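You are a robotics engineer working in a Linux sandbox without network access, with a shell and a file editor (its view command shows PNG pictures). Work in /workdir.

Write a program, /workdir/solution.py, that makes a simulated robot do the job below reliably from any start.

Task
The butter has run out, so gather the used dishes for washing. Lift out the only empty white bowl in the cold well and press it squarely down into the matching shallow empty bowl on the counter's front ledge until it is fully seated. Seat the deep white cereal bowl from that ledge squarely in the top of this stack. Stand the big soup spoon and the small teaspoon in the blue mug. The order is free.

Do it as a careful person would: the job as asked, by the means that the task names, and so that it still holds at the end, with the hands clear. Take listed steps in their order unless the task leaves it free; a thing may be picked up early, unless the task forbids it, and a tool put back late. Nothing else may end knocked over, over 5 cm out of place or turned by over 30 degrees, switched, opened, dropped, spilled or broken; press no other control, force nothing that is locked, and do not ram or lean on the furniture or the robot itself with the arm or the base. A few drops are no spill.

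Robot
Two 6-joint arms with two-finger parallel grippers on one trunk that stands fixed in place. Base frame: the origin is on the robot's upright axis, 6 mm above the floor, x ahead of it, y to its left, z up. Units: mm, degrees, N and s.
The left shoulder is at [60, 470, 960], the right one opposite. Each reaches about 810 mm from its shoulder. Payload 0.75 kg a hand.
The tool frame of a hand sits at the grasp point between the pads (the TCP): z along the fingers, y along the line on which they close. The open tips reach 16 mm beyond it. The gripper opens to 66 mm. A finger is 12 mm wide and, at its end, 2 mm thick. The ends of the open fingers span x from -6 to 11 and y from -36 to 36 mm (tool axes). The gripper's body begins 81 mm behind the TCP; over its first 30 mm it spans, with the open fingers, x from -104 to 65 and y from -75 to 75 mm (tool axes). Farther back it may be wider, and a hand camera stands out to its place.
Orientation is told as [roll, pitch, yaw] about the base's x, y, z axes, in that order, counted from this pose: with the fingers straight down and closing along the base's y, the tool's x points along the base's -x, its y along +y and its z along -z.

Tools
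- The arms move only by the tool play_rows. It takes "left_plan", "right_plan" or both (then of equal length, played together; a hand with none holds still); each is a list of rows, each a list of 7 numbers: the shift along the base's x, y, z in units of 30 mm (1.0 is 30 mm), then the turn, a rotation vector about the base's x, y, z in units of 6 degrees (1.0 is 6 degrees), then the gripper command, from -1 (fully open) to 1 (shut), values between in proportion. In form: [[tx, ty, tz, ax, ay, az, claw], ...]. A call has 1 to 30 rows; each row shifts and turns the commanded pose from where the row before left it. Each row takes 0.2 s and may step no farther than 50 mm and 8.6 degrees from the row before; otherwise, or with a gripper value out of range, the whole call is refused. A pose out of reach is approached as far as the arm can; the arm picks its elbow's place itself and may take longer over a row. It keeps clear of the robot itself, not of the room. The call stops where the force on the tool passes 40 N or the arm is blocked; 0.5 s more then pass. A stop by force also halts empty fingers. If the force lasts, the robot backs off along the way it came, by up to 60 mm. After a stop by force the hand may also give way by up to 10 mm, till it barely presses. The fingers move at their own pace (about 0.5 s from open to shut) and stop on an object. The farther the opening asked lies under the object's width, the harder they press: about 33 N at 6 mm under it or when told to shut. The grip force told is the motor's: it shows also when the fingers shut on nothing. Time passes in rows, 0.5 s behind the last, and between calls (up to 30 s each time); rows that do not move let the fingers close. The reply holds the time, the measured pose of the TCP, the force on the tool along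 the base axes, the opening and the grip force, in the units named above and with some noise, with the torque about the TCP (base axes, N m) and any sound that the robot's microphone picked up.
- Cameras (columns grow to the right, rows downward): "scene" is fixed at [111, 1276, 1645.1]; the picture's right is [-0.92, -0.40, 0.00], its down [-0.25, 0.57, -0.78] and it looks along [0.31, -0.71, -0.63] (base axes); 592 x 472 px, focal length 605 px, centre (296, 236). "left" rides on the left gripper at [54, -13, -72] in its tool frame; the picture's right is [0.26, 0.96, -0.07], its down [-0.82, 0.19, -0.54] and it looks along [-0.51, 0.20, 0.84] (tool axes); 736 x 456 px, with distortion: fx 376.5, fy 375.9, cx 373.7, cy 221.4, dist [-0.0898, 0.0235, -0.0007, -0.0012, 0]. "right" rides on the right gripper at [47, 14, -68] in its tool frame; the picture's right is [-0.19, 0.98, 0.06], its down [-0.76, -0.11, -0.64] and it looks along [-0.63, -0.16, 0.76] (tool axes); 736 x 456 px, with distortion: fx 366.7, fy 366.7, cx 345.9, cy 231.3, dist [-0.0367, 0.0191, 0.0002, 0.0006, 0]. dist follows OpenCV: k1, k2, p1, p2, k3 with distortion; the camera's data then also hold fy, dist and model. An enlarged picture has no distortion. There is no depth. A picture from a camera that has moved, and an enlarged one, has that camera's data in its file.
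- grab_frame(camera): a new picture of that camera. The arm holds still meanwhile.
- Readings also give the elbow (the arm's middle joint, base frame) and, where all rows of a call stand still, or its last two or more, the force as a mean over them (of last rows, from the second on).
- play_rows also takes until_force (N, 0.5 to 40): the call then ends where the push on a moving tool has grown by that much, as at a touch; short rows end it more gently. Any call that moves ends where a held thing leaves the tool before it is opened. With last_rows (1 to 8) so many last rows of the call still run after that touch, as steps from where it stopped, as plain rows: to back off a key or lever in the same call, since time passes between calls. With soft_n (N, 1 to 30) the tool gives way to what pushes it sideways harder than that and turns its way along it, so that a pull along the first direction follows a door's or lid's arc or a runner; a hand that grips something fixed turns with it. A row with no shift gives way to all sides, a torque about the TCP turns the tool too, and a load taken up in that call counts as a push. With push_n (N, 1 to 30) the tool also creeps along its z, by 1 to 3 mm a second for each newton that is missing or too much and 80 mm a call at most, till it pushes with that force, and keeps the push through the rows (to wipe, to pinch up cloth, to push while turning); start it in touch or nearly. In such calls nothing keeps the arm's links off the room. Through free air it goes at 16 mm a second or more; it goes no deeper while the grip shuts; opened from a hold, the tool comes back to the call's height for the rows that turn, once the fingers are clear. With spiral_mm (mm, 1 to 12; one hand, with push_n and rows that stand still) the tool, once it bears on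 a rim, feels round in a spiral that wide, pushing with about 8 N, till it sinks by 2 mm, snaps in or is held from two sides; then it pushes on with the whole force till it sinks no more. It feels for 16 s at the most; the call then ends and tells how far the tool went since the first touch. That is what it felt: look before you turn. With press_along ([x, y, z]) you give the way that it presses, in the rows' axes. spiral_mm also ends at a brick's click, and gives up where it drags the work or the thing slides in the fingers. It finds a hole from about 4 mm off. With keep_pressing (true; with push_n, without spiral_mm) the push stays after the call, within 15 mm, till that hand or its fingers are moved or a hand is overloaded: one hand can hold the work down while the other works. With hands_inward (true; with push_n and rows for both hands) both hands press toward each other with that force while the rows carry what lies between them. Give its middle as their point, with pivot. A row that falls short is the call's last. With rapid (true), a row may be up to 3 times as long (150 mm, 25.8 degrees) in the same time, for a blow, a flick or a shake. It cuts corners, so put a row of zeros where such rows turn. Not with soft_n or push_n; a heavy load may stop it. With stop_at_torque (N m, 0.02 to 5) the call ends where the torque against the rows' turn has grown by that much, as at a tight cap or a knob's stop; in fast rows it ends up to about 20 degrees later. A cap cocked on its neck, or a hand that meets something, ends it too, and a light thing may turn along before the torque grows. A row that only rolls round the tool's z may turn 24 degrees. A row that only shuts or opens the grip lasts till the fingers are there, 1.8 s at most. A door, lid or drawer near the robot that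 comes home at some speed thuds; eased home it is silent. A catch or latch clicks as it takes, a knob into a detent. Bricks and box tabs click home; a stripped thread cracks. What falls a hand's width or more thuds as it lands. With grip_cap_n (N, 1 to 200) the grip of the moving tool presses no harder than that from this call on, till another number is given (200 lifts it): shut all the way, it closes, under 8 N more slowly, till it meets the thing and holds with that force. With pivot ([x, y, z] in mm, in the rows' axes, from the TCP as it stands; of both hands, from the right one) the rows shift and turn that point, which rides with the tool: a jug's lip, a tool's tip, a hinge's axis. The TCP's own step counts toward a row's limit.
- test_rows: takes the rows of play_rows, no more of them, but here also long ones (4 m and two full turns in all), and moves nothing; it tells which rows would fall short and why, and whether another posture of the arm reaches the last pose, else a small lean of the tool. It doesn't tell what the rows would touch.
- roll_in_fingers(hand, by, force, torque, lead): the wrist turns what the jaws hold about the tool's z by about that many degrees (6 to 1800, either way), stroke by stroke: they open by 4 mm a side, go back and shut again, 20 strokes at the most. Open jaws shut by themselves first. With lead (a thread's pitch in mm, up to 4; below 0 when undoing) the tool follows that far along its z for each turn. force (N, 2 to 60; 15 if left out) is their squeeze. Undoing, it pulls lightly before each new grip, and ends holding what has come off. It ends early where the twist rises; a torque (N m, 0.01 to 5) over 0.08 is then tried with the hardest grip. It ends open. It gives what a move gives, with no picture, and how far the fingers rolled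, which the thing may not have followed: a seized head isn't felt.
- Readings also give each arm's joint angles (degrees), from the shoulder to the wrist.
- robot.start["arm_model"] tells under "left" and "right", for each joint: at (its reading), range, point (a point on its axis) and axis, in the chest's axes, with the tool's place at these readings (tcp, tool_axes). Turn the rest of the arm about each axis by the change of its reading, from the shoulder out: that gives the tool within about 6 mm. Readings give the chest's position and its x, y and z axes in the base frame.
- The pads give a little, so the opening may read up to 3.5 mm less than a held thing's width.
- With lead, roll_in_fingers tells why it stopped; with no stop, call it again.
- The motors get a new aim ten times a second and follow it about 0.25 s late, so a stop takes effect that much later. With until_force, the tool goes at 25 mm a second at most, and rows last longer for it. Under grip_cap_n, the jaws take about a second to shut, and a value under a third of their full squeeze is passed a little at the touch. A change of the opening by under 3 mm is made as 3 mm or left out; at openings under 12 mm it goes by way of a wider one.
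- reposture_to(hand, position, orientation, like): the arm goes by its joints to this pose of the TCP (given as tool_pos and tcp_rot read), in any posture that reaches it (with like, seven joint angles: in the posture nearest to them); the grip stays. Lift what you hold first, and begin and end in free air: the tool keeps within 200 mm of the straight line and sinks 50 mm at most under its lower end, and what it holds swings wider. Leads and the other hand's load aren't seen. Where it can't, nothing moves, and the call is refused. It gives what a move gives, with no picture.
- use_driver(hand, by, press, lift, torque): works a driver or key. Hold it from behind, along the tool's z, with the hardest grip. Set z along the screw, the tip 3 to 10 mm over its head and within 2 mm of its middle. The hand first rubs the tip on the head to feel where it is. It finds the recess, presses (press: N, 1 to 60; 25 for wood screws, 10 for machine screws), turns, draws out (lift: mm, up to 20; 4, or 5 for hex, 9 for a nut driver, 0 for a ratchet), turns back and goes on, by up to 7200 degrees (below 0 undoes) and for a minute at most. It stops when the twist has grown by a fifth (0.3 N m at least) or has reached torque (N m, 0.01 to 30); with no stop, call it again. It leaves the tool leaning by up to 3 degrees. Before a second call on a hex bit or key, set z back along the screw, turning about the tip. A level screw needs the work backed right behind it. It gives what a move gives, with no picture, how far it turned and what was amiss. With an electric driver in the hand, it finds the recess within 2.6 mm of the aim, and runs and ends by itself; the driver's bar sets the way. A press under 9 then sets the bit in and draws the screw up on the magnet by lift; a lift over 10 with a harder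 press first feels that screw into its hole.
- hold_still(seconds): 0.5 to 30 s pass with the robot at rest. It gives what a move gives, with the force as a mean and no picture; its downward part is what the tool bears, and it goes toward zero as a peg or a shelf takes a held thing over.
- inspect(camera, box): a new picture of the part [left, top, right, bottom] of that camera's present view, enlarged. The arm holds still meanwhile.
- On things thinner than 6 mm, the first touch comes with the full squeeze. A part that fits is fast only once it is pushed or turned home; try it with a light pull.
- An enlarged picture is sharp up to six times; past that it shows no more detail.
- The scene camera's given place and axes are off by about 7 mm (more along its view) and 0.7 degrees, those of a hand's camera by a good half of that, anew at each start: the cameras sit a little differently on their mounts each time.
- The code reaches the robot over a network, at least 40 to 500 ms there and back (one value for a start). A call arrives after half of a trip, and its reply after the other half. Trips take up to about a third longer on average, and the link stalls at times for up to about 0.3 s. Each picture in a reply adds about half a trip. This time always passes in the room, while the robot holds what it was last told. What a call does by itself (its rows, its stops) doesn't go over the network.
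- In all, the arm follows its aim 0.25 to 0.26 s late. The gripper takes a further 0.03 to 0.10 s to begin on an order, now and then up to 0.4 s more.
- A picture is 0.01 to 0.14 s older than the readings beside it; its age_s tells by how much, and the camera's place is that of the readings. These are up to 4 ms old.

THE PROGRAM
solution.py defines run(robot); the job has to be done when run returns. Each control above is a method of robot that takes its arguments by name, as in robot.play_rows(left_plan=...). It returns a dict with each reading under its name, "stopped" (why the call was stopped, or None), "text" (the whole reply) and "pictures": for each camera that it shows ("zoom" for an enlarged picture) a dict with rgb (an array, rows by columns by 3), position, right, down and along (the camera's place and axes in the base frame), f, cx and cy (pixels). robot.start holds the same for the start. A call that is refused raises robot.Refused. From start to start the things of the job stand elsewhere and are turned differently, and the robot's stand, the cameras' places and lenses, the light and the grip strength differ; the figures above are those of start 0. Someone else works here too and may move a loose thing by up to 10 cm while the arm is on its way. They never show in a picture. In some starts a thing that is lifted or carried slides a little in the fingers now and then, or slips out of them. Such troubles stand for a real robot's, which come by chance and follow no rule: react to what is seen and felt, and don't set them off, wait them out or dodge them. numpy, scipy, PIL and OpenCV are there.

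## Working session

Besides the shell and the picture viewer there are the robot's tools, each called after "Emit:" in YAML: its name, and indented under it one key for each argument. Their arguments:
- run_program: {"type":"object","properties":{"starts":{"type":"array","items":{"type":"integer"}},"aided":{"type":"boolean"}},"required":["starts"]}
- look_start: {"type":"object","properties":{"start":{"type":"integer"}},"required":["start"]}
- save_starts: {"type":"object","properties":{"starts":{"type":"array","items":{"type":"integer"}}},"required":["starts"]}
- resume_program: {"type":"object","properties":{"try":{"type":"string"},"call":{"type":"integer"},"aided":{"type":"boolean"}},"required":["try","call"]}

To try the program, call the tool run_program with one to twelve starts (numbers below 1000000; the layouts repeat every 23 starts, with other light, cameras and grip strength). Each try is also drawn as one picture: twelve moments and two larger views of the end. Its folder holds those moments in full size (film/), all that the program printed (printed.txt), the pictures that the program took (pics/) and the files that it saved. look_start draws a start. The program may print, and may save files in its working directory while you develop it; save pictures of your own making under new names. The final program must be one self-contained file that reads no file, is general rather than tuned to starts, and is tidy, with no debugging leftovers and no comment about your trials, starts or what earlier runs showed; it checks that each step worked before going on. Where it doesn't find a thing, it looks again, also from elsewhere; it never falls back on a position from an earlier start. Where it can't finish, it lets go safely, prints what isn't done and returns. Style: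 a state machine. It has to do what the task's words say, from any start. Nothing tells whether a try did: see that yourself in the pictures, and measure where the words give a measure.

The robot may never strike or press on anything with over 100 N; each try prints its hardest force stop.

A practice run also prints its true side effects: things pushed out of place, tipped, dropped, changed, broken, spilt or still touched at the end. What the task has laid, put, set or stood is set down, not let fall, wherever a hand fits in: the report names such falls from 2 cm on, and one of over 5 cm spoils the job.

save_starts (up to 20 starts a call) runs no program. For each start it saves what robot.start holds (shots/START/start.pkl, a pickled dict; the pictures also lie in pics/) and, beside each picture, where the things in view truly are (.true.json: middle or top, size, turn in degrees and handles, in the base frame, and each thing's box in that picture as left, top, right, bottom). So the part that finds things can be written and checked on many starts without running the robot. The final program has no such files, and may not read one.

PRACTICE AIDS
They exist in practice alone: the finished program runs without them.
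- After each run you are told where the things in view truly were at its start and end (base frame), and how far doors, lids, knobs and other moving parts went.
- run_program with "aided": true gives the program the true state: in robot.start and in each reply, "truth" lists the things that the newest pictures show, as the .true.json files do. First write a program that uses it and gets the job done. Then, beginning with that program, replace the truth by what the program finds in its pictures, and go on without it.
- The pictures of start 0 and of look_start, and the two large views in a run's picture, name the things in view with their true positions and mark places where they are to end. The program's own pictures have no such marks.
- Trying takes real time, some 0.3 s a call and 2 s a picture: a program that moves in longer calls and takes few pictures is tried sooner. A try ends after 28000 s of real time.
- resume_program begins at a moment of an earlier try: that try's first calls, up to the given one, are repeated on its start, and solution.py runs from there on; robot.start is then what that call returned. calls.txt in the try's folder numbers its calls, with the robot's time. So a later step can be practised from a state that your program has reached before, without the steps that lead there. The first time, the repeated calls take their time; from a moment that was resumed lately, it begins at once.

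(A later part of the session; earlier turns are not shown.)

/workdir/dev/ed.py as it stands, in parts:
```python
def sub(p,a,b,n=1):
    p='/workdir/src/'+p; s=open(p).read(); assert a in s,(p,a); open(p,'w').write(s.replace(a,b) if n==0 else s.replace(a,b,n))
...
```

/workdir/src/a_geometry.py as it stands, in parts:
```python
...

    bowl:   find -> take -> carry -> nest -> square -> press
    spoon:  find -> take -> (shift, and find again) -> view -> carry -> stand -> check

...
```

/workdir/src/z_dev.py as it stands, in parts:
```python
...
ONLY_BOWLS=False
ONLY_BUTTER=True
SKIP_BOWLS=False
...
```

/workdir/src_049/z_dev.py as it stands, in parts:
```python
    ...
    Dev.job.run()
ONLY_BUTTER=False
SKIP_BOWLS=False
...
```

```bash
cd /workdir && python - <<'E'
import sys; sys.path.insert(0,'dev')
from ed import *
sub('a_geometry.py','nest -> square -> press\n','nest -> square -> press -> (stir, and square again)\n')
sub('z_dev.py','ONLY_BUTTER=True','ONLY_BUTTER=False')
E
./build.sh final && python dev/lint.py; head -14 solution.py; rm -rf src_067; cp -r src src_067; cp solution.py solution_067.py; md5sum solution.py
```

```text
2217 solution.py
no doc: ['run']
2218 lines
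"""Gather the used dishes: stack the two bowls in the shallow one, stand both spoons in the mug.

`Job`, at the end, is the state machine. After a look round and a feel of the lowest bowl, each thing goes
through these states:

    bowl:   find -> take -> carry -> nest -> square -> press -> (stir, and square again)
    spoon:  find -> take -> (shift, and find again) -> view -> carry -> stand -> check

A state whose check fails raises `Setback`; `recover` then gets the hand clear and the thing is sought anew.
`Room` finds things by their outlines in the pictures, `Survey` fits their places together with the errors of
the arms and cameras, and `Arm` moves a hand between true poses.

Units are millimetres, degrees and newtons, in the robot's base frame.
"""
02c7435590bb0353a821583927682043  solution.py
```

Emit:
run_program:
  starts: [158,159,160,161,162,163,164,165,166,167,168,169]

```text
start 158: the program ran to its end; ended at 354 s after 210 calls; force stops 2, the hardest at 40 N; side effects: none; picture: runs/067_start158/film.png
truly, at the start (base frame, mm): butter bowl middle [608.0, 589.0, 799.0], turned -89.0 degrees; spare bowl top [404.0, 543.0, 914.0], turned -87.0 degrees; cereal bowl middle [410.0, 727.0, 942.0], turned 173.0 degrees; butter bowl top [608.0, 589.0, 780.0], turned -89.0 degrees; soup spoon middle [319.0, 357.0, 917.0], turned 73.0 degrees; teaspoon middle [339.0, 189.0, 915.0], turned -95.0 degrees; mug middle [436.0, 314.0, 955.0], turned -108.0 degrees; spare bowl middle [404.0, 543.0, 933.0], turned -87.0 degrees; foil lid middle [572.0, 394.0, 835.0], its own corners [[544.0, 387.0, 837.0], [584.0, 366.0, 844.0], [600.0, 400.0, 834.0], [561.0, 419.0, 827.0]], 100% lying open; tumbler middle [574.0, -659.0, 957.0],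 turned -85.0 degrees; foil lid middle [588.0, 437.0, 839.0], its own corners [[564.0, 434.0, 824.0], [581.0, 419.0, 864.0], [613.0, 441.0, 855.0], [595.0, 454.0, 817.0]], 64% lying open; cream cheese portion middle [592.0, 431.0, 835.0], turned -38.0 degrees; foil lid middle [601.0, 399.0, 836.0], its own corners [[592.0, 383.0, 858.0], [612.0, 423.0, 852.0], [611.0, 415.0, 814.0], [591.0, 377.0, 821.0]], 21% lying open; foil lid middle [585.0, 467.0, 833.0], its own corners [[563.0, 485.0, 827.0], [572.0, 440.0, 824.0], [607.0, 450.0, 840.0], [596.0, 492.0, 842.0]], 100% lying open; cream cheese portion middle [609.0, 395.0, 836.0], turned 62.0 degrees; mug middle [651.0, -492.0, 955.0], turned -105.0 degrees
truly, at the end (base frame, mm): butter bowl middle [405.0, 542.0, 941.0], turned -21.0 degrees; spare bowl top [405.0, 542.0, 914.0], turned -81.0 degrees; cereal bowl middle [405.0, 542.0, 957.0], turned -167.0 degrees; butter bowl top [405.0, 542.0, 923.0], turned -21.0 degrees; soup spoon middle [455.0, 353.0, 998.0], turned -123.0 degrees; mug top [442.0, 331.0, 915.0], turned -108.0 degrees; teaspoon middle [457.0, 353.0, 982.0], turned -124.0 degrees; spare bowl middle [405.0, 542.0, 933.0], turned -81.0 degrees; mug middle [436.0, 314.0, 955.0], turned -108.0 degrees; tumbler middle [574.0, -659.0, 957.0], turned -85.0 degrees; mug middle [651.0, -492.0, 955.0], turned -105.0 degrees; foil lid middle [572.0, 394.0, 835.0], its own corners [[544.0, 387.0, 837.0], [584.0, 366.0, 844.0], [600.0, 400.0, 833.0], [561.0, 419.0, 827.0]], 100% lying open; foil lid middle [588.0, 438.0, 839.0], its own corners [[564.0, 435.0, 824.0], [581.0, 419.0, 863.0], [613.0, 440.0, 854.0], [595.0, 455.0, 817.0]], 65% lying open; foil lid middle [585.0, 467.0, 833.0], its own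 corners [[563.0, 485.0, 827.0], [572.0, 440.0, 824.0], [607.0, 450.0, 840.0], [596.0, 492.0, 842.0]], 100% lying open; foil lid middle [601.0, 399.0, 836.0], its own corners [[592.0, 383.0, 858.0], [613.0, 423.0, 852.0], [611.0, 415.0, 814.0], [591.0, 377.0, 821.0]], 22% lying open; cream cheese portion middle [609.0, 395.0, 836.0], turned 62.0 degrees
The butter bowl binds 1.6 mm short of its seat.
All done.

start 159: the program ran to its end; ended at 334 s after 216 calls; force stops 4, the hardest at 40 N; side effects: none; picture: runs/067_start159/film.png
truly, at the start (base frame, mm): butter bowl middle [619.0, 634.0, 787.0], turned -83.0 degrees; spare bowl top [440.0, 592.0, 902.0], turned -178.0 degrees; cereal bowl middle [363.0, 778.0, 930.0], turned -104.0 degrees; butter bowl top [619.0, 634.0, 768.0], turned -83.0 degrees; soup spoon middle [354.0, 454.0, 906.0], turned -170.0 degrees; teaspoon middle [527.0, 214.0, 903.0], turned 86.0 degrees; mug middle [443.0, 373.0, 944.0], turned -65.0 degrees; spare bowl middle [440.0, 592.0, 921.0], turned -178.0 degrees; foil lid middle [580.0, 442.0, 824.0], its own corners [[552.0, 435.0, 826.0], [593.0, 415.0, 833.0], [608.0, 450.0, 822.0], [569.0, 467.0, 816.0]], 100% lying open; tumbler middle [613.0, -610.0, 941.0], turned -84.0 degrees; foil lid middle [595.0, 486.0, 828.0], its own corners [[571.0, 483.0, 813.0], [588.0, 468.0, 852.0], [619.0, 490.0, 843.0], [601.0, 504.0, 806.0]], 64% lying open; foil lid middle [609.0, 448.0, 825.0], its own corners [[600.0, 432.0, 847.0], [620.0, 473.0, 841.0], [619.0, 464.0, 802.0], [600.0, 426.0, 810.0]], 21% lying open; cream cheese portion middle [617.0, 445.0, 825.0], turned 64.0 degrees; foil lid middle [584.0, 469.0, 792.0], its own corners [[585.0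, 498.0, 789.0], [562.0, 468.0, 815.0], [583.0, 441.0, 796.0], [604.0, 471.0, 772.0]], 90% lying open; foil lid middle [591.0, 516.0, 822.0], its own corners [[568.0, 533.0, 815.0], [579.0, 489.0, 812.0], [613.0, 499.0, 828.0], [601.0, 541.0, 831.0]], 100% lying open; cream cheese portion middle [578.0, 469.0, 786.0], turned -125.0 degrees
truly, at the end (base frame, mm): butter bowl middle [435.0, 595.0, 930.0], turned -15.0 degrees; spare bowl top [435.0, 595.0, 902.0], turned -175.0 degrees; cereal bowl middle [435.0, 594.0, 945.0], turned 119.0 degrees; butter bowl top [435.0, 595.0, 911.0], turned -15.0 degrees; soup spoon middle [446.0, 412.0, 977.0], turned -128.0 degrees; teaspoon middle [461.0, 396.0, 970.0], turned -174.0 degrees; mug middle [443.0, 373.0, 944.0], turned -65.0 degrees; spare bowl middle [435.0, 595.0, 921.0], turned -175.0 degrees; tumbler middle [613.0, -610.0, 941.0], turned -84.0 degrees; foil lid middle [580.0, 442.0, 824.0], its own corners [[552.0, 435.0, 826.0], [593.0, 415.0, 833.0], [608.0, 450.0, 822.0], [569.0, 467.0, 816.0]], 100% lying open; foil lid middle [595.0, 486.0, 828.0], its own corners [[571.0, 483.0, 813.0], [588.0, 468.0, 852.0], [620.0, 490.0, 843.0], [602.0, 504.0, 806.0]], 64% lying open; mug middle [685.0, -441.0, 944.0], turned -104.0 degrees
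truly, parts that move: kitchen scale tare button slides from 0 (shut) to 2 (open) mm: -0 at the start, -0 to -0 on the way, -0 at the end
All done.

start 160: the program ran to its end; ended at 1129 s after 377 calls; force stops 0; side effects: none; picture: runs/067_start160/film.png
truly, at the start (base frame, mm): butter bowl middle [695.0, 240.0, 787.0], turned -90.0 degrees; spare bowl top [518.0, 205.0, 902.0], turned -78.0 degrees; cereal bowl middle [526.0, 396.0, 930.0], turned -175.0 degrees; butter bowl top [695.0, 240.0, 768.0], turned -90.0 degrees; soup spoon middle [361.0, 84.0, 905.0], turned -92.0 degrees; mug top [481.0, -113.0, 903.0], turned -78.0 degrees; teaspoon middle [357.0, -138.0, 903.0], turned -82.0 degrees; spare bowl middle [518.0, 205.0, 921.0], turned -78.0 degrees; fridge switch middle [309.0, 5.0, 789.0], turned to 10.0 degrees (shut -10.0, open 10.0); kitchen scale tare button middle [608.0, -481.0, 915.0], slid to -0.0 (shut 0.0, open 2.0); mug middle [484.0, -130.0, 943.0], turned -78.0 degrees; cold well thermostat middle [324.0, 439.0, 786.0], turned to -25.0 degrees (shut -75.0, open 75.0); fridge thermostat middle [297.0, -80.0, 786.0], turned to -25.0 degrees (shut -75.0, open 75.0)
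truly, at the end (base frame, mm): butter bowl middle [509.0, 212.0, 929.0], turned -35.0 degrees; cereal bowl middle [510.0, 212.0, 945.0], turned 155.0 degrees; butter bowl top [509.0, 212.0, 911.0], turned -35.0 degrees; soup spoon middle [487.0, -145.0, 982.0], turned 114.0 degrees; teaspoon middle [508.0, -107.0, 971.0], turned -166.0 degrees; kitchen scale tare button middle [608.0, -481.0, 915.0], slid to -0.0 (shut 0.0, open 2.0); spare bowl middle [509.0, 212.0, 921.0], turned -75.0 degrees
truly, parts that move: fridge switch turns from -10 (shut) to 10 (open) degrees: 10 at the start, 10 to 10 on the way, 10 at the end; kitchen scale tare button slides from 0 (shut) to 2 (open) mm: -0 at the start, -0 to -0 on the way, -0 at the end; cold well thermostat turns from -75 (shut) to 75 (open) degrees: -25 at the start, -25 to -25 on the way, -25 at the end; fridge thermostat turns from -75 (shut) to 75 (open) degrees: -25 at the start, -25 to -25 on the way, -25 at the end; cooling switch turns from -10 (shut) to 10 (open) degrees: 10 at the start, 10 to 10 on the way, 10 at the end; canopy light switch turns from -10 (shut) to 10 (open) degrees: 10 at the start, 10 to 10 on the way, 10 at the end; plate cupboard drawer slides from 0 (shut) to 475 (open) mm: 0 at the start, 0 to 0 on the way, 0 at the end; glass cupboard drawer slides from 0 (shut) to 475 (open) mm: 0 at the start, 0 to 0 on the way, 0 at the end
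Setback: the left hand has lost its hold
Setback: the butter bowl is not felt at the depth of its seat
Setback: the butter bowl is not felt at the depth of its seat
Setback: the butter bowl is not felt at the depth of its seat
Setback: the butter bowl is not felt at the depth of its seat
Setback: the butter bowl is not felt at the depth of its seat
Setback: the butter bowl is not felt at the depth of its seat
Setback: the butter bowl is not felt at the depth of its seat
Setback: the butter bowl is not felt at the depth of its seat
Setback: not found: cereal bowl
Setback: the cereal bowl is not found
Setback: the cereal bowl is not found
Setback: the cereal bowl is not found
Setback: the cereal bowl is not found
Setback: the cereal bowl is not found
Setback: the cereal bowl is not found
Not done: butter bowl, cereal bowl

start 161: the program ran to its end; ended at 335 s after 223 calls; force stops 0; side effects: none; picture: runs/067_start161/film.png
truly, at the start (base frame, mm): butter bowl middle [557.0, 789.0, 785.0], turned -49.0 degrees; spare bowl top [418.0, 620.0, 900.0], turned -54.0 degrees; cereal bowl middle [319.0, 795.0, 928.0], turned 67.0 degrees; butter bowl top [557.0, 789.0, 766.0], turned -49.0 degrees; soup spoon middle [385.0, 460.0, 903.0], turned 122.0 degrees; teaspoon middle [684.0, 271.0, 901.0], turned 113.0 degrees; mug middle [523.0, 513.0, 941.0], turned -17.0 degrees; spare bowl middle [418.0, 620.0, 919.0], turned -54.0 degrees; fridge switch middle [425.0, 352.0, 786.0], turned to 10.0 degrees (shut -10.0, open 10.0)
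truly, at the end (base frame, mm): butter bowl middle [410.0, 623.0, 927.0], turned -36.0 degrees; spare bowl top [410.0, 623.0, 900.0], turned -56.0 degrees; cereal bowl middle [410.0, 623.0, 943.0], turned 122.0 degrees; butter bowl top [410.0, 623.0, 908.0], turned -36.0 degrees; soup spoon middle [531.0, 524.0, 974.0], turned -159.0 degrees; mug top [506.0, 519.0, 901.0], turned -17.0 degrees; teaspoon middle [510.0, 542.0, 966.0], turned -95.0 degrees; spare bowl middle [410.0, 623.0, 919.0], turned -56.0 degrees; mug middle [523.0, 513.0, 941.0], turned -17.0 degrees
truly, parts that move: fridge switch turns from -10 (shut) to 10 (open) degrees: 10 at the start, 10 to 10 on the way, 10 at the end; kitchen scale tare button slides from 0 (shut) to 2 (open) mm: -0 at the start, -0 to -0 on the way, -0 at the end; fridge thermostat turns from -75 (shut) to 75 (open) degrees: -25 at the start, -25 to -25 on the way, -25 at the end; cold well thermostat turns from -75 (shut) to 75 (open) degrees: -25 at the start, -25 to -25 on the way, -25 at the end
All done.

start 162: the program ran to its end; ended at 387 s after 223 calls; force stops 0; side effects: none; picture: runs/067_start162/film.png
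truly, at the start (base frame, mm): butter bowl middle [605.0, -307.0, 783.0], turned -96.0 degrees; spare bowl top [375.0, -329.0, 899.0], turned -101.0 degrees; cereal bowl middle [416.0, -142.0, 927.0], turned -106.0 degrees; butter bowl top [605.0, -307.0, 765.0], turned -96.0 degrees; soup spoon middle [343.0, -773.0, 902.0], turned -156.0 degrees; mug top [394.0, -615.0, 900.0], turned 66.0 degrees; teaspoon middle [287.0, -593.0, 900.0], turned -133.0 degrees; side plate middle [429.0, 376.0, 933.0], turned -100.0 degrees; side plate middle [429.0, 376.0, 927.0], turned -105.0 degrees; side plate middle [429.0, 376.0, 921.0], turned -93.0 degrees; spare bowl middle [375.0, -329.0, 917.0], turned -101.0 degrees; side plate middle [429.0, 376.0, 915.0], turned -93.0 degrees; side plate middle [429.0, 376.0, 909.0], turned -99.0 degrees; side plate middle [429.0, 376.0, 903.0], turned -113.0 degrees; mug middle [401.0, -599.0, 940.0], turned 66.0 degrees; foil lid middle [549.0, -499.0, 820.0], its own corners [[520.0, -500.0, 822.0], [556.0, -528.0, 829.0], [578.0, -497.0, 818.0], [543.0, -472.0, 812.0]], 100% lying open
truly, at the end (base frame, mm): butter bowl middle [376.0, -330.0, 926.0], turned -100.0 degrees; spare bowl top [376.0, -330.0, 899.0], turned -100.0 degrees; cereal bowl middle [377.0, -330.0, 941.0], turned -136.0 degrees; butter bowl top [376.0, -330.0, 907.0], turned -100.0 degrees; soup spoon middle [391.0, -652.0, 984.0], turned 115.0 degrees; mug top [394.0, -615.0, 900.0], turned 66.0 degrees; teaspoon middle [420.0, -614.0, 966.0], turned -178.0 degrees; side plate middle [429.0, 376.0, 933.0], turned -100.0 degrees; side plate middle [429.0, 376.0, 927.0], turned -105.0 degrees; mug middle [401.0, -599.0, 940.0], turned 66.0 degrees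; side plate middle [429.0, 376.0, 921.0], turned -93.0 degrees; side plate middle [429.0, 376.0, 915.0], turned -93.0 degrees; spare bowl middle [376.0, -330.0, 917.0], turned -100.0 degrees; side plate middle [429.0, 376.0, 909.0], turned -99.0 degrees; side plate middle [429.0, 376.0, 903.0], turned -113.0 degrees; fridge thermostat middle [201.0, -613.0, 783.0], turned to -25.0 degrees (shut -75.0, open 75.0)
truly, parts that move: plate cupboard drawer slides from 0 (shut) to 475 (open) mm: 0 at the start, 0 to 0 on the way, 0 at the end; cold well thermostat turns from -75 (shut) to 75 (open) degrees: -25 at the start, -25 to -25 on the way, -25 at the end; canopy light switch turns from -10 (shut) to 10 (open) degrees: 10 at the start, 10 to 10 on the way, 10 at the end; fridge thermostat turns from -75 (shut) to 75 (open) degrees: -25 at the start, -25 to -25 on the way, -25 at the end; kitchen scale tare button slides from 0 (shut) to 2 (open) mm: -0 at the start, -0 to -0 on the way, -0 at the end
Setback: the right hand has lost its hold
All done.

start 163: the program ran to its end; ended at 392 s after 212 calls; force stops 0; side effects: none; picture: runs/067_start163/film.png
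truly, at the start (base frame, mm): butter bowl middle [655.0, -315.0, 790.0], turned -93.0 degrees; spare bowl top [472.0, -337.0, 905.0], turned -93.0 degrees; cereal bowl middle [481.0, -138.0, 933.0], turned -172.0 degrees; butter bowl top [655.0, -315.0, 771.0], turned -93.0 degrees; soup spoon middle [311.0, -553.0, 909.0], turned -60.0 degrees; teaspoon middle [307.0, -750.0, 907.0], turned -141.0 degrees; side plate middle [491.0, 377.0, 940.0], turned -101.0 degrees; side plate middle [490.0, 377.0, 934.0], turned -106.0 degrees; side plate middle [490.0, 377.0, 928.0], turned -95.0 degrees; side plate middle [491.0, 377.0, 922.0], turned -94.0 degrees; side plate middle [491.0, 378.0, 916.0], turned -100.0 degrees; side plate middle [490.0, 377.0, 909.0], turned -114.0 degrees; spare bowl middle [472.0, -337.0, 924.0], turned -93.0 degrees; mug middle [467.0, -612.0, 947.0], turned 93.0 degrees; fridge switch middle [256.0, -522.0, 792.0], turned to 10.0 degrees (shut -10.0, open 10.0)
truly, at the end (base frame, mm): butter bowl middle [483.0, -334.0, 933.0], turned 72.0 degrees; spare bowl top [483.0, -334.0, 905.0], turned -88.0 degrees; cereal bowl middle [483.0, -334.0, 948.0], turned 166.0 degrees; butter bowl top [483.0, -334.0, 914.0], turned 72.0 degrees; soup spoon middle [457.0, -662.0, 987.0], turned 94.0 degrees; teaspoon middle [492.0, -631.0, 972.0], turned 170.0 degrees; side plate middle [491.0, 377.0, 940.0], turned -101.0 degrees; side plate middle [490.0, 377.0, 934.0], turned -106.0 degrees; mug middle [467.0, -612.0, 947.0], turned 93.0 degrees; side plate middle [490.0, 377.0, 928.0], turned -95.0 degrees; side plate middle [491.0, 377.0, 922.0], turned -94.0 degrees; side plate middle [491.0, 378.0, 916.0], turned -100.0 degrees; spare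 bowl middle [483.0, -334.0, 924.0], turned -88.0 degrees; side plate middle [490.0, 377.0, 909.0], turned -114.0 degrees; fridge switch middle [256.0, -522.0, 792.0], turned to 10.0 degrees (shut -10.0, open 10.0); fridge thermostat middle [240.0, -606.0, 790.0], turned to -25.0 degrees (shut -75.0, open 75.0)
truly, parts that move: fridge switch turns from -10 (shut) to 10 (open) degrees: 10 at the start, 10 to 10 on the way, 10 at the end; canopy light switch turns from -10 (shut) to 10 (open) degrees: 10 at the start, 10 to 10 on the way, 10 at the end; kitchen scale tare button slides from 0 (shut) to 2 (open) mm: -0 at the start, -0 to -0 on the way, -0 at the end; fridge thermostat turns from -75 (shut) to 75 (open) degrees: -25 at the start, -25 to -25 on the way, -25 at the end; glass cupboard drawer slides from 0 (shut) to 475 (open) mm: 0 at the start, 0 to 0 on the way, 0 at the end
The butter bowl binds 2.1 mm short of its seat.
Setback: the teaspoon is not seen where it was
Setback: the teaspoon is not where it was
All done.

start 164: the program ran to its end; ended at 522 s after 293 calls; force stops 0; side effects: none; picture: runs/067_start164/film.png
truly, at the start (base frame, mm): butter bowl middle [616.0, 367.0, 781.0], turned -91.0 degrees; spare bowl top [364.0, 311.0, 896.0], turned 88.0 degrees; cereal bowl middle [436.0, 526.0, 924.0], turned 100.0 degrees; butter bowl top [616.0, 367.0, 762.0], turned -91.0 degrees; soup spoon middle [331.0, -108.0, 900.0], turned 135.0 degrees; teaspoon middle [331.0, 143.0, 897.0], turned -155.0 degrees; spare bowl middle [364.0, 311.0, 915.0], turned 88.0 degrees; mug middle [455.0, 119.0, 938.0], turned -104.0 degrees; foil lid middle [582.0, 246.0, 816.0], its own corners [[561.0, 264.0,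 809.0], [568.0, 219.0, 806.0], [603.0, 227.0, 822.0], [594.0, 270.0, 825.0]], 100% lying open; foil lid middle [584.0, 216.0, 822.0], its own corners [[560.0, 214.0, 807.0], [576.0, 198.0, 846.0], [609.0, 218.0, 837.0], [592.0, 232.0, 800.0]], 64% lying open; glass cupboard drawer middle [476.0, -500.0, 770.0], slid to 0.0 (shut 0.0, open 475.0); cream cheese portion middle [587.0, 209.0, 818.0], turned -41.0 degrees; foil lid middle [566.0, 173.0, 818.0], its own corners [[538.0, 167.0, 820.0], [576.0, 145.0, 827.0], [594.0, 178.0, 816.0], [556.0, 199.0, 810.0]], 100% lying open; kitchen scale tare button middle [664.0, -440.0, 909.0], slid to -0.0 (shut 0.0, open 2.0); foil lid middle [588.0, 207.0, 802.0], its own corners [[560.0, 200.0, 801.0], [598.0, 182.0, 819.0], [616.0, 213.0, 802.0], [578.0, 229.0, 787.0]], 100% lying open; foil lid middle [595.0, 176.0, 818.0], its own corners [[585.0, 161.0, 840.0], [608.0, 200.0, 835.0], [606.0, 192.0, 796.0], [584.0, 155.0, 803.0]], 21% lying open
truly, at the end (base frame, mm): butter bowl middle [372.0, 312.0, 924.0], turned -155.0 degrees; spare bowl top [372.0, 312.0, 896.0], turned 85.0 degrees; cereal bowl middle [372.0, 312.0, 939.0], turned 135.0 degrees; butter bowl top [372.0, 312.0, 905.0], turned -155.0 degrees; soup spoon middle [476.0, 155.0, 975.0], turned -152.0 degrees; mug top [459.0, 137.0, 897.0], turned -104.0 degrees; teaspoon middle [482.0, 130.0, 962.0], turned 164.0 degrees; spare bowl middle [372.0, 312.0, 915.0], turned 85.0 degrees; glass cupboard drawer middle [476.0, -500.0, 770.0], slid to 0.0 (shut 0.0, open 475.0); mug middle [455.0, 119.0, 938.0], turned -104.0 degrees; kitchen scale tare button middle [664.0, -440.0, 909.0], slid to -0.0 (shut 0.0, open 2.0)
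truly, parts that move: glass cupboard drawer slides from 0 (shut) to 475 (open) mm: 0 at the start, 0 to 0 on the way, 0 at the end; kitchen scale tare button slides from 0 (shut) to 2 (open) mm: -0 at the start, -0 to -0 on the way, -0 at the end; fridge thermostat turns from -75 (shut) to 75 (open) degrees: -25 at the start, -25 to -25 on the way, -25 at the end
The butter bowl binds 1.0 mm short of its seat.
Setback: the right hand has lost its hold
Setback: the right hand has lost its hold
Setback: the right hand has lost its hold
All done.

start 165: the program ran to its end; ended at 1520 s after 510 calls; force stops 8, the hardest at 40 N; side effects: none; picture: runs/067_start165/film.png
truly, at the start (base frame, mm): butter bowl middle [715.0, 315.0, 800.0], turned -91.0 degrees; spare bowl top [500.0, 294.0, 915.0], turned -97.0 degrees; cereal bowl middle [518.0, 474.0, 943.0], turned 100.0 degrees; butter bowl top [715.0, 315.0, 781.0], turned -91.0 degrees; soup spoon middle [368.0, 107.0, 919.0], turned 78.0 degrees; teaspoon middle [543.0, -170.0, 917.0], turned 108.0 degrees; spare bowl middle [500.0, 294.0, 934.0], turned -97.0 degrees; glass cupboard drawer middle [486.0, -531.0, 789.0], slid to 0.0 (shut 0.0, open 475.0); mug middle [525.0, 80.0, 957.0], turned 82.0 degrees; fridge switch middle [318.0, 93.0, 802.0], turned to 10.0 degrees (shut -10.0, open 10.0); cold well thermostat middle [343.0, 527.0, 800.0], turned to -25.0 degrees (shut -75.0, open 75.0)
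truly, at the end (base frame, mm): butter bowl middle [493.0, 297.0, 943.0], turned -15.0 degrees; spare bowl top [493.0, 297.0, 915.0], turned -95.0 degrees; cereal bowl middle [494.0, 297.0, 958.0], turned 130.0 degrees; butter bowl top [493.0, 297.0, 924.0], turned -15.0 degrees; soup spoon middle [541.0, 31.0, 999.0], turned 120.0 degrees; mug top [523.0, 62.0, 916.0], turned 82.0 degrees; teaspoon middle [673.0, -156.0, 781.0], turned -80.0 degrees; spare bowl middle [493.0, 297.0, 934.0], turned -95.0 degrees; glass cupboard drawer middle [486.0, -531.0, 789.0], slid to 0.0 (shut 0.0, open 475.0)
truly, parts that move: glass cupboard drawer slides from 0 (shut) to 475 (open) mm: 0 at the start, 0 to 0 on the way, 0 at the end; fridge switch turns from -10 (shut) to 10 (open) degrees: 10 at the start, 10 to 10 on the way, 10 at the end; cold well thermostat turns from -75 (shut) to 75 (open) degrees: -25 at the start, -25 to -25 on the way, -25 at the end; cooling switch turns from -10 (shut) to 10 (open) degrees: 10 at the start, 10 to 10 on the way, 10 at the end; canopy light switch turns from -10 (shut) to 10 (open) degrees: 10 at the start, 10 to 10 on the way, 10 at the end; kitchen scale tare button slides from 0 (shut) to 2 (open) mm: -0 at the start, -0 to -0 on the way, -0 at the end; fridge thermostat turns from -75 (shut) to 75 (open) degrees: -25 at the start, -25 to -25 on the way, -25 at the end
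Setback: the left hand has lost its hold
Setback: the right hand has lost its hold
Setback: the teaspoon is not where it was
Setback: the teaspoon is not where it was
Setback: the teaspoon is not where it was
Setback: the teaspoon is not where it was
Setback: the teaspoon is not where it was
Setback: the teaspoon is not where it was
Setback: the teaspoon is not where it was
Not done: teaspoon

start 166: the program ran to its end; ended at 511 s after 288 calls; force stops 3, the hardest at 40 N; side effects: none; picture: runs/067_start166/film.png
truly, at the start (base frame, mm): butter bowl middle [709.0, 299.0, 784.0], turned -91.0 degrees; spare bowl top [496.0, 231.0, 899.0], turned -85.0 degrees; cereal bowl middle [478.0, 411.0, 927.0], turned 97.0 degrees; butter bowl top [709.0, 299.0, 765.0], turned -91.0 degrees; soup spoon middle [447.0, -198.0, 902.0], turned -95.0 degrees; mug top [567.0, 3.0, 900.0], turned 57.0 degrees; teaspoon middle [409.0, -19.0, 900.0], turned 128.0 degrees; spare bowl middle [496.0, 231.0, 918.0], turned -85.0 degrees; cold well thermostat middle [300.0, 450.0, 783.0], turned to -25.0 degrees (shut -75.0, open 75.0); kitchen scale tare button middle [659.0, -438.0, 912.0], slid to -0.0 (shut 0.0, open 2.0); mug middle [577.0, 18.0, 940.0], turned 57.0 degrees; cooling switch middle [301.0, 536.0, 785.0], turned to 10.0 degrees (shut -10.0, open 10.0)
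truly, at the end (base frame, mm): butter bowl middle [488.0, 241.0, 926.0], turned -11.0 degrees; spare bowl top [488.0, 241.0, 899.0], turned -70.0 degrees; cereal bowl middle [489.0, 241.0, 942.0], turned 115.0 degrees; butter bowl top [488.0, 241.0, 908.0], turned -11.0 degrees; soup spoon middle [590.0, 18.0, 974.0], turned -155.0 degrees; mug top [567.0, 3.0, 900.0], turned 57.0 degrees; teaspoon middle [592.0, 11.0, 966.0], turned -166.0 degrees; spare bowl middle [488.0, 241.0, 918.0], turned -70.0 degrees; kitchen scale tare button middle [659.0, -438.0, 912.0], slid to -0.0 (shut 0.0, open 2.0)
truly, parts that move: cold well thermostat turns from -75 (shut) to 75 (open) degrees: -25 at the start, -25 to -25 on the way, -25 at the end; kitchen scale tare button slides from 0 (shut) to 2 (open) mm: -0 at the start, -0 to -0 on the way, -0 at the end; cooling switch turns from -10 (shut) to 10 (open) degrees: 10 at the start, 10 to 10 on the way, 10 at the end; fridge switch turns from -10 (shut) to 10 (open) degrees: 10 at the start, 10 to 10 on the way, 10 at the end; fridge thermostat turns from -75 (shut) to 75 (open) degrees: -25 at the start, -25 to -25 on the way, -25 at the end; canopy light switch turns from -10 (shut) to 10 (open) degrees: 10 at the start, 10 to 10 on the way, 10 at the end
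The butter bowl binds 2.1 mm short of its seat.
The butter bowl binds 2.4 mm short of its seat.
All done.

start 167: the program ran to its end; ended at 305 s after 197 calls; force stops 1, the hardest at 40 N; side effects: none; picture: runs/067_start167/film.png
truly, at the start (base frame, mm): butter bowl middle [630.0, -377.0, 781.0], turned -93.0 degrees; spare bowl top [450.0, -391.0, 896.0], turned 177.0 degrees; cereal bowl middle [454.0, -211.0, 924.0], turned 170.0 degrees; butter bowl top [630.0, -377.0, 762.0], turned -93.0 degrees; soup spoon middle [299.0, -456.0, 899.0], turned 79.0 degrees; teaspoon middle [378.0, -808.0, 897.0], turned 0.0 degrees; spare bowl middle [450.0, -391.0, 915.0], turned 177.0 degrees; side plate middle [396.0, 255.0, 931.0], turned -127.0 degrees; side plate middle [397.0, 255.0, 925.0], turned -132.0 degrees; mug middle [426.0, -630.0, 938.0], turned -40.0 degrees; side plate middle [396.0, 255.0, 919.0], turned -120.0 degrees; side plate middle [397.0, 255.0, 912.0], turned -120.0 degrees; side plate middle [397.0, 255.0, 906.0], turned -126.0 degrees; side plate middle [396.0, 255.0, 900.0], turned -140.0 degrees; fridge switch middle [236.0, -599.0, 783.0], turned to 10.0 degrees (shut -10.0, open 10.0)
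truly, at the end (base frame, mm): butter bowl middle [445.0, -388.0, 923.0], turned -22.0 degrees; spare bowl top [445.0, -388.0, 896.0], turned 178.0 degrees; cereal bowl middle [446.0, -389.0, 939.0], turned 135.0 degrees; butter bowl top [445.0, -388.0, 905.0], turned -22.0 degrees; soup spoon middle [428.0, -633.0, 976.0], turned 135.0 degrees; teaspoon middle [427.0, -634.0, 961.0], turned 131.0 degrees; spare bowl middle [445.0, -388.0, 915.0], turned 178.0 degrees; mug middle [426.0, -630.0, 938.0], turned -40.0 degrees; side plate middle [396.0, 255.0, 931.0], turned -127.0 degrees; side plate middle [397.0, 255.0, 925.0], turned -132.0 degrees; side plate middle [396.0, 255.0, 919.0], turned -120.0 degrees; side plate middle [397.0, 255.0, 912.0], turned -120.0 degrees; side plate middle [397.0, 255.0, 906.0], turned -126.0 degrees; side plate middle [396.0, 255.0, 900.0], turned -140.0 degrees; fridge thermostat middle [222.0, -683.0, 780.0], turned to -25.0 degrees (shut -75.0, open 75.0); foil lid middle [592.0, -526.0, 821.0], its own corners [[568.0, -524.0, 806.0], [581.0, -542.0, 845.0], [616.0, -527.0, 837.0], [602.0, -510.0, 799.0]], 62% lying open
truly, parts that move: fridge switch turns from -10 (shut) to 10 (open) degrees: 10 at the start, 10 to 10 on the way, 10 at the end; kitchen scale tare button slides from 0 (shut) to 2 (open) mm: -0 at the start, -0 to -0 on the way, -0 at the end; fridge thermostat turns from -75 (shut) to 75 (open) degrees: -25 at the start, -25 to -25 on the way, -25 at the end
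All done.

start 168: the program ran to its end; ended at 369 s after 212 calls; force stops 1, the hardest at 40 N; side effects: none; picture: runs/067_start168/film.png
truly, at the start (base frame, mm): butter bowl middle [617.0, -295.0, 798.0], turned -94.0 degrees; spare bowl top [460.0, -340.0, 913.0], turned -15.0 degrees; cereal bowl middle [455.0, -135.0, 941.0], turned -128.0 degrees; butter bowl top [617.0, -295.0, 779.0], turned -94.0 degrees; soup spoon middle [256.0, -448.0, 917.0], turned 93.0 degrees; mug top [413.0, -517.0, 914.0], turned -74.0 degrees; teaspoon middle [352.0, -819.0, 914.0], turned 141.0 degrees; mug middle [418.0, -534.0, 955.0], turned -74.0 degrees; side plate middle [443.0, 364.0, 948.0], turned -156.0 degrees; side plate middle [444.0, 364.0, 942.0], turned -161.0 degrees; side plate middle [443.0, 364.0, 936.0], turned -150.0 degrees; side plate middle [444.0, 364.0, 930.0], turned -149.0 degrees; side plate middle [444.0, 364.0, 924.0], turned -155.0 degrees; spare bowl middle [460.0, -340.0, 932.0], turned -15.0 degrees; side plate middle [443.0, 364.0, 917.0], turned -169.0 degrees; foil lid middle [561.0, -489.0, 835.0], its own corners [[532.0, -491.0, 837.0], [568.0, -518.0, 844.0], [589.0, -487.0, 833.0], [554.0, -462.0, 827.0]], 100% lying open
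truly, at the end (base frame, mm): butter bowl middle [470.0, -339.0, 941.0], turned -95.0 degrees; spare bowl top [470.0, -339.0, 913.0], turned -15.0 degrees; cereal bowl middle [470.0, -338.0, 956.0], turned 40.0 degrees; butter bowl top [470.0, -339.0, 922.0], turned -95.0 degrees; soup spoon middle [411.0, -551.0, 996.0], turned 98.0 degrees; teaspoon middle [435.0, -534.0, 982.0], turned 143.0 degrees; mug middle [418.0, -534.0, 955.0], turned -74.0 degrees; side plate middle [443.0, 364.0, 948.0], turned -156.0 degrees; side plate middle [444.0, 364.0, 942.0], turned -161.0 degrees; side plate middle [443.0, 364.0, 936.0], turned -150.0 degrees; side plate middle [444.0, 364.0, 930.0], turned -149.0 degrees; spare bowl middle [470.0, -339.0, 932.0], turned -15.0 degrees; side plate middle [444.0, 364.0, 924.0], turned -155.0 degrees; side plate middle [443.0, 364.0, 917.0], turned -169.0 degrees; foil lid middle [561.0, -489.0, 835.0], its own corners [[532.0, -491.0, 837.0], [568.0, -518.0, 844.0], [589.0, -486.0, 833.0], [554.0, -462.0, 827.0]], 100% lying open; foil lid middle [583.0, -448.0, 839.0], its own corners [[559.0, -447.0, 824.0], [573.0, -465.0, 863.0], [608.0, -449.0, 854.0], [592.0, -432.0, 817.0]], 64% lying open
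truly, parts that move: plate cupboard drawer slides from 0 (shut) to 475 (open) mm: 0 at the start, 0 to 0 on the way, 0 at the end; kitchen scale tare button slides from 0 (shut) to 2 (open) mm: -0 at the start, -0 to -0 on the way, -0 at the end; fridge thermostat turns from -75 (shut) to 75 (open) degrees: -25 at the start, -25 to -25 on the way, -25 at the end; fridge switch turns from -10 (shut) to 10 (open) degrees: 10 at the start, 10 to 10 on the way, 10 at the end
The butter bowl binds 1.9 mm short of its seat.
All done.

start 169: the program ran to its end; ended at 544 s after 252 calls; force stops 4, the hardest at 40 N; side effects: none; picture: runs/067_start169/film.png
truly, at the start (base frame, mm): butter bowl middle [707.0, 335.0, 781.0], turned -89.0 degrees; spare bowl top [506.0, 290.0, 896.0], turned -90.0 degrees; cereal bowl middle [536.0, 475.0, 924.0], turned -101.0 degrees; butter bowl top [707.0, 335.0, 762.0], turned -89.0 degrees; soup spoon middle [517.0, -135.0, 899.0], turned 77.0 degrees; teaspoon middle [379.0, 11.0, 897.0], turned -81.0 degrees; canopy light switch middle [361.0, 698.0, 783.0], turned to 10.0 degrees (shut -10.0, open 10.0); cooling switch middle [356.0, 623.0, 783.0], turned to 10.0 degrees (shut -10.0, open 10.0); cold well thermostat middle [344.0, 539.0, 780.0], turned to -25.0 degrees (shut -75.0, open 75.0); kitchen scale tare button middle [640.0, -454.0, 909.0], slid to -0.0 (shut 0.0, open 2.0); glass cupboard drawer middle [498.0, -518.0, 770.0], slid to 0.0 (shut 0.0, open 475.0)
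truly, at the end (base frame, mm): butter bowl middle [514.0, 287.0, 923.0], turned -12.0 degrees; cereal bowl middle [514.0, 287.0, 939.0], turned 43.0 degrees; soup spoon middle [567.0, 139.0, 970.0], turned 160.0 degrees; teaspoon middle [567.0, 148.0, 962.0], turned 171.0 degrees; spare bowl middle [514.0, 287.0, 915.0], turned -92.0 degrees; glass cupboard drawer middle [498.0, -518.0, 770.0], slid to 0.0 (shut 0.0, open 475.0)
truly, parts that move: canopy light switch turns from -10 (shut) to 10 (open) degrees: 10 at the start, 10 to 10 on the way, 10 at the end; cooling switch turns from -10 (shut) to 10 (open) degrees: 10 at the start, 10 to 10 on the way, 10 at the end; cold well thermostat turns from -75 (shut) to 75 (open) degrees: -25 at the start, -25 to -25 on the way, -25 at the end; kitchen scale tare button slides from 0 (shut) to 2 (open) mm: -0 at the start, -0 to -0 on the way, -0 at the end; glass cupboard drawer slides from 0 (shut) to 475 (open) mm: 0 at the start, 0 to 0 on the way, 0 at the end; fridge thermostat turns from -75 (shut) to 75 (open) degrees: -25 at the start, -25 to -25 on the way, -25 at the end; fridge switch turns from -10 (shut) to 10 (open) degrees: 10 at the start, 10 to 10 on the way, 10 at the end
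Setback: the left hand has lost its hold
All done.
```

```bash
cd /workdir; md5sum solution.py; ls runs/067_start160 runs/067_start160/film; ls runs/067_start160/pics | tr '\n' ' ' | cut -c1-2500; echo; awk '{printf "%s:%s:%s ", $1,$2,substr($4,1,4)}' runs/067_start160/calls.txt | cut -c1-2200
```

```text
02c7435590bb0353a821583927682043  solution.py
runs/067_start160:
calls.txt
film
film.png
pics
printed.txt
solution.py

runs/067_start160/film:
00_0s.png
01_41s.png
02_77s.png
03_114s.png
04_164s.png
05_257s.png
06_404s.png
07_540s.png
08_721s.png
09_849s.png
10_1004s.png
11_1129s.png
000_left.json 000_left.png 000_right.json 000_right.png 000_scene.json 000_scene.png 001_scene.json 001_scene.png 002_zoom.json 002_zoom.png 003_zoom.json 003_zoom.png 004_zoom.json 004_zoom.png 005_zoom.json 005_zoom.png 006_zoom.json 006_zoom.png 009_left.json 009_left.png 011_left.json 011_left.png 014_left.json 014_left.png 017_left.json 017_left.png 020_left.json 020_left.png 022_left.json 022_left.png 025_zoom.json 025_zoom.png 036_left.json 036_left.png 042_zoom.json 042_zoom.png 058_zoom.json 058_zoom.png 072_zoom.json 072_zoom.png 093_zoom.json 093_zoom.png 103_zoom.json 103_zoom.png 106_left.json 106_left.png 112_zoom.json 112_zoom.png 122_zoom.json 122_zoom.png 123_zoom.json 123_zoom.png 125_zoom.json 125_zoom.png 126_zoom.json 126_zoom.png 129_left.json 129_left.png 132_left.json 132_left.png 134_left.json 134_left.png 137_zoom.json 137_zoom.png 147_zoom.json 147_zoom.png 158_zoom.json 158_zoom.png 168_zoom.json 168_zoom.png 178_zoom.json 178_zoom.png 188_zoom.json 188_zoom.png 198_zoom.json 198_zoom.png 208_zoom.json 208_zoom.png 218_left.json 218_left.png 219_zoom.json 219_zoom.png 222_zoom.json 222_zoom.png 223_scene.json 223_scene.png 225_left.json 225_left.png 227_left.json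 227_left.png 229_left.json 229_left.png 231_left.json 231_left.png 233_left.json 233_left.png 237_right.json 237_right.png 239_right.json 239_right.png 241_right.json 241_right.png 243_right.json 243_right.png 245_right.json 245_right.png 248_right.json 248_right.png 250_right.json 250_right.png 253_left.json 253_left.png 255_left.json 255_left.png 258_right.json 258_right.png 260_right.json 260_right.png 263_right.json 263_right.png 265_right.json 265_right.png 267_zoom.json 267_zoom.png 268_zoom.json 268_zoom.png 269_zoom.json 269_zoom.png 270_zoom.json 270_zoom.png 273_left.json 273_left.png 275_left.json 275_left.png 278_left.json 278_left.png 280_left.json 280_left.png 282_zoom.json 282_zoom.png 283_zoom.json 283_zoom.png 285_zoom.json 285_zoom.png 286_zoom.json 286_zoom.png 288_left.json 288_left.png 291_left.json 291_left.png 293_left.json 293_left.png 295_left.json 295_left.png 298_zoom.json 298_zoom.png 299_zoom.json 299_zoom.png 300_zoom.json 300_zoom.png 301_zoom.json 301_zoom.png 303_left.json 303_left.png 306_left.json 306_left.png 308_left.json 308_left.png 310_left.json 310_left.png 313_zoom.json 313_zoom.png 314_zoom.json 314_zoom.png 315_zoom.json 315_zoom.png 316_zoom.json 316_zoom.png 318_left.json 318_left.png 321_left.json 321_left.png 323_left.json

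1:0.2:grab 2:2.2:insp 3:2.6:insp 4:3.1:insp 5:3.5:insp 6:4.0:insp 7:7.7:play 8:8.0:grab 9:12.6:play 10:12.8:grab 11:16.2:play 12:16.6:grab 13:22.5:play 14:22.8:grab 15:29.3:play 16:29.6:grab 17:33.8:play 18:34.1:grab 19:40.8:play 20:41.0:insp 21:46.9:play 22:48.5:play 23:49.4:play 24:53.2:play 25:54.6:play 26:56.8:play 27:61.2:play 28:61.4:grab 29:66.2:play 30:67.4:play 31:68.6:play 32:69.8:play 33:70.1:insp 34:71.4:play 35:72.6:play 36:73.6:play 37:75.2:play 38:76.7:play 39:78.2:play 40:80.4:play 41:82.5:play 42:86.3:play 43:87.7:play 44:88.9:play 45:89.2:insp 46:91.2:play 47:92.2:play 48:93.3:play 49:94.3:play 50:95.5:play 51:96.6:play 52:98.2:play 53:100.8:play 54:102.6:play 55:107.2:play 56:107.4:insp 57:111.8:play 58:112.8:play 59:113.8:play 60:114.8:play 61:115.8:play 62:116.8:play 63:117.8:play 64:118.7:play 65:119.7:play 66:120.7:play 67:121.7:play 68:122.7:play 69:123.7:play 70:124.6:play 71:126.0:play 72:127.2:play 73:131.0:play 74:131.3:insp 75:136.6:play 76:138.1:play 77:139.1:play 78:142.9:play 79:144.2:play 80:146.4:play 81:151.0:play 82:151.3:insp 83:154.9:play 84:155.2:grab 85:162.8:play 86:164.0:play 87:165.2:play 88:166.4:play 89:166.7:insp 90:168.0:play 91:169.0:play 92:170.0:play 93:171.8:play 94:173.2:play 95:174.8:play 96:177.8:play 97:181.6:play 98:181.9:insp 99:188.5:insp 100:195.3:insp 101:201.0:insp 102:209.9:play 103:210.2:grab 104:223.8:play 105:224.0:grab 106:226.2:play 107:226.4:grab 108:242.8:play 109:243.1:insp 110:248.6:play 111:250.2:play 112:251.4:play 113:255.2:play 114:256.5:play 115:258.8:play 116:260.6:play 117:265.2:play 118:265.4:insp 119:270.9:play 120:272.4:play 121:273.4:play 122:277.2:play 123:278.7:play 124:280.9:play 125:282.6:play 126:287.3:play 127:287.6:insp 128:293.1:play 129:294.7:play 130:295.6:play 131:299.4:play 132:300.8:play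 133:303.1:play 134:304.8:play 135:309.4:play 136:309.7:insp 137:315.1:play 138:316.9:play 139:317.9:play 140:321.7:play 141:323.1:play 142:325.2:play 143:327.0:play 144:331.6:play 145:331.9:insp 146:337.3:play 147:338.9:play 148:339.9:play 149:343.7:play 150:345.1:play 151:347.3:play 152:349.1:play 153:353.8:play 154:354.1:insp 155:359.6:play 156:361.2:play 157:362.1:play 158:366.1:pla
```

View /workdir/runs/067_start160/film.png

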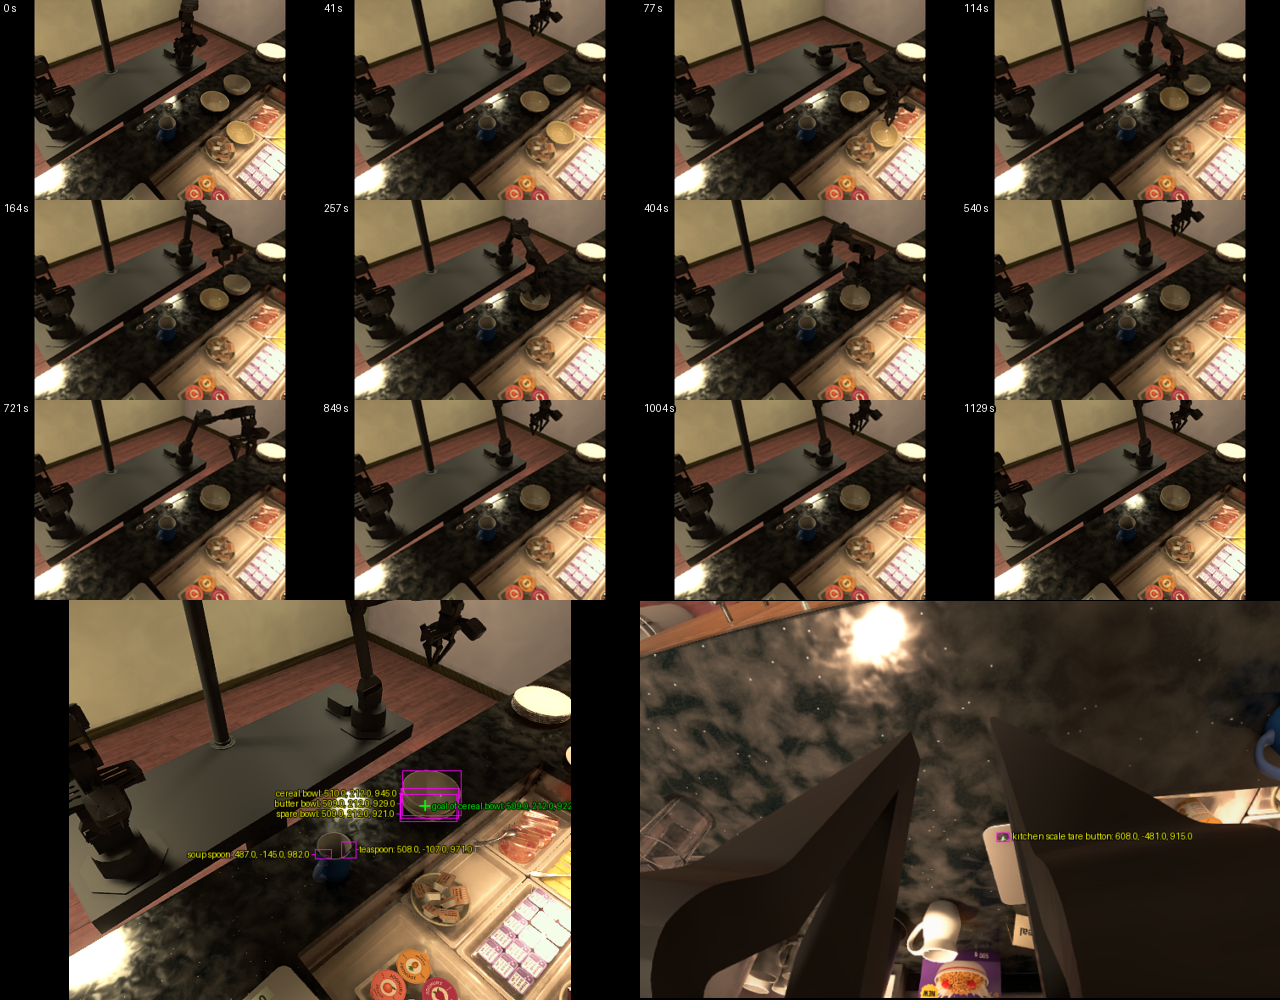

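```bash
cd /workdir && python - <<'E'
import cv2,numpy as np
d='runs/067_start160/pics/'
ims=[cv2.resize(cv2.imread(d+n+'.png'),(560,380)) for n in ('126_zoom','129_left','132_left','134_left')]
cv2.imwrite('view/s160.png',np.vstack([np.hstack(ims[:2]),np.hstack(ims[2:])]))
E
sed -n '/^def fallen_bowls_in/,/^def [a-z_]*(/p' src/c_vessels.py; sed -n '/^def fit_tilted/,/^def [a-z_]*(/p' src/c_vessels.py;  sed -n '/^def is_empty/,/^def [a-z_]*(/p' src/c_vessels.py
```

```text
def fallen_bowls_in(picture, shape, centre, half):
    """Yields the fits of empty bowls round centre, however they lie."""
    for swing in (*SWINGS, *33 * AROUND[::6]):
        for _, pose in ring_candidates(picture, shape, centre, half, 55, 4, swing):
            fit = fit_vessel(picture, shape, pose, 9, tilt=8)
            if fit and fit.seen > 0.55 and fit.support > 0.7 and is_empty(picture, shape, fit.pose):
                yield fit


def wall_blueness(picture, rim):
def fit_tilted(picture, shape, guess, pivot, shift, support, slides=(ZERO,)):
    """The best fit of a shape that may have swung any way about a pivot, and slid, or None."""
    rated = []
    for slide, swing in itertools.product(slides, SWINGS):
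        hinge = pivot + slide / 2
        fit = fit_vessel(picture, shape, swung(guess.shifted(slide), hinge, swing), 9, shift, 8, hinge)
        if fit and fit.seen > 0.3 and fit.support > support:
            change = norm(slide) / 250 + angle_between(fit.pose.R[:, 2], guess.R[:, 2]) / 400
            rated.append(((fit.support - 0.3) * fit.seen - change, fit))
    return top_rated(rated)


def ring_candidates(picture, shape, centre, half, rise, count, swing=ZERO):
def is_empty(picture, shape, pose):
    """Whether a bowl's inside looks plain rather than patchy."""
    points = pose.apply(np.linspace(0.1, 0.85, 12)[:, None, None] * shape.radius * AROUND)
    shade, seen = np.log(picture.sample(picture.rgb, points) + 8), picture.sees(points)
    pairs = seen & np.roll(seen, 4, 1)
    return pairs.any() and np.abs(shade - np.roll(shade, 4, 1))[pairs].mean() < 0.11


def bowls_in(picture, shapes, centre, half):
```

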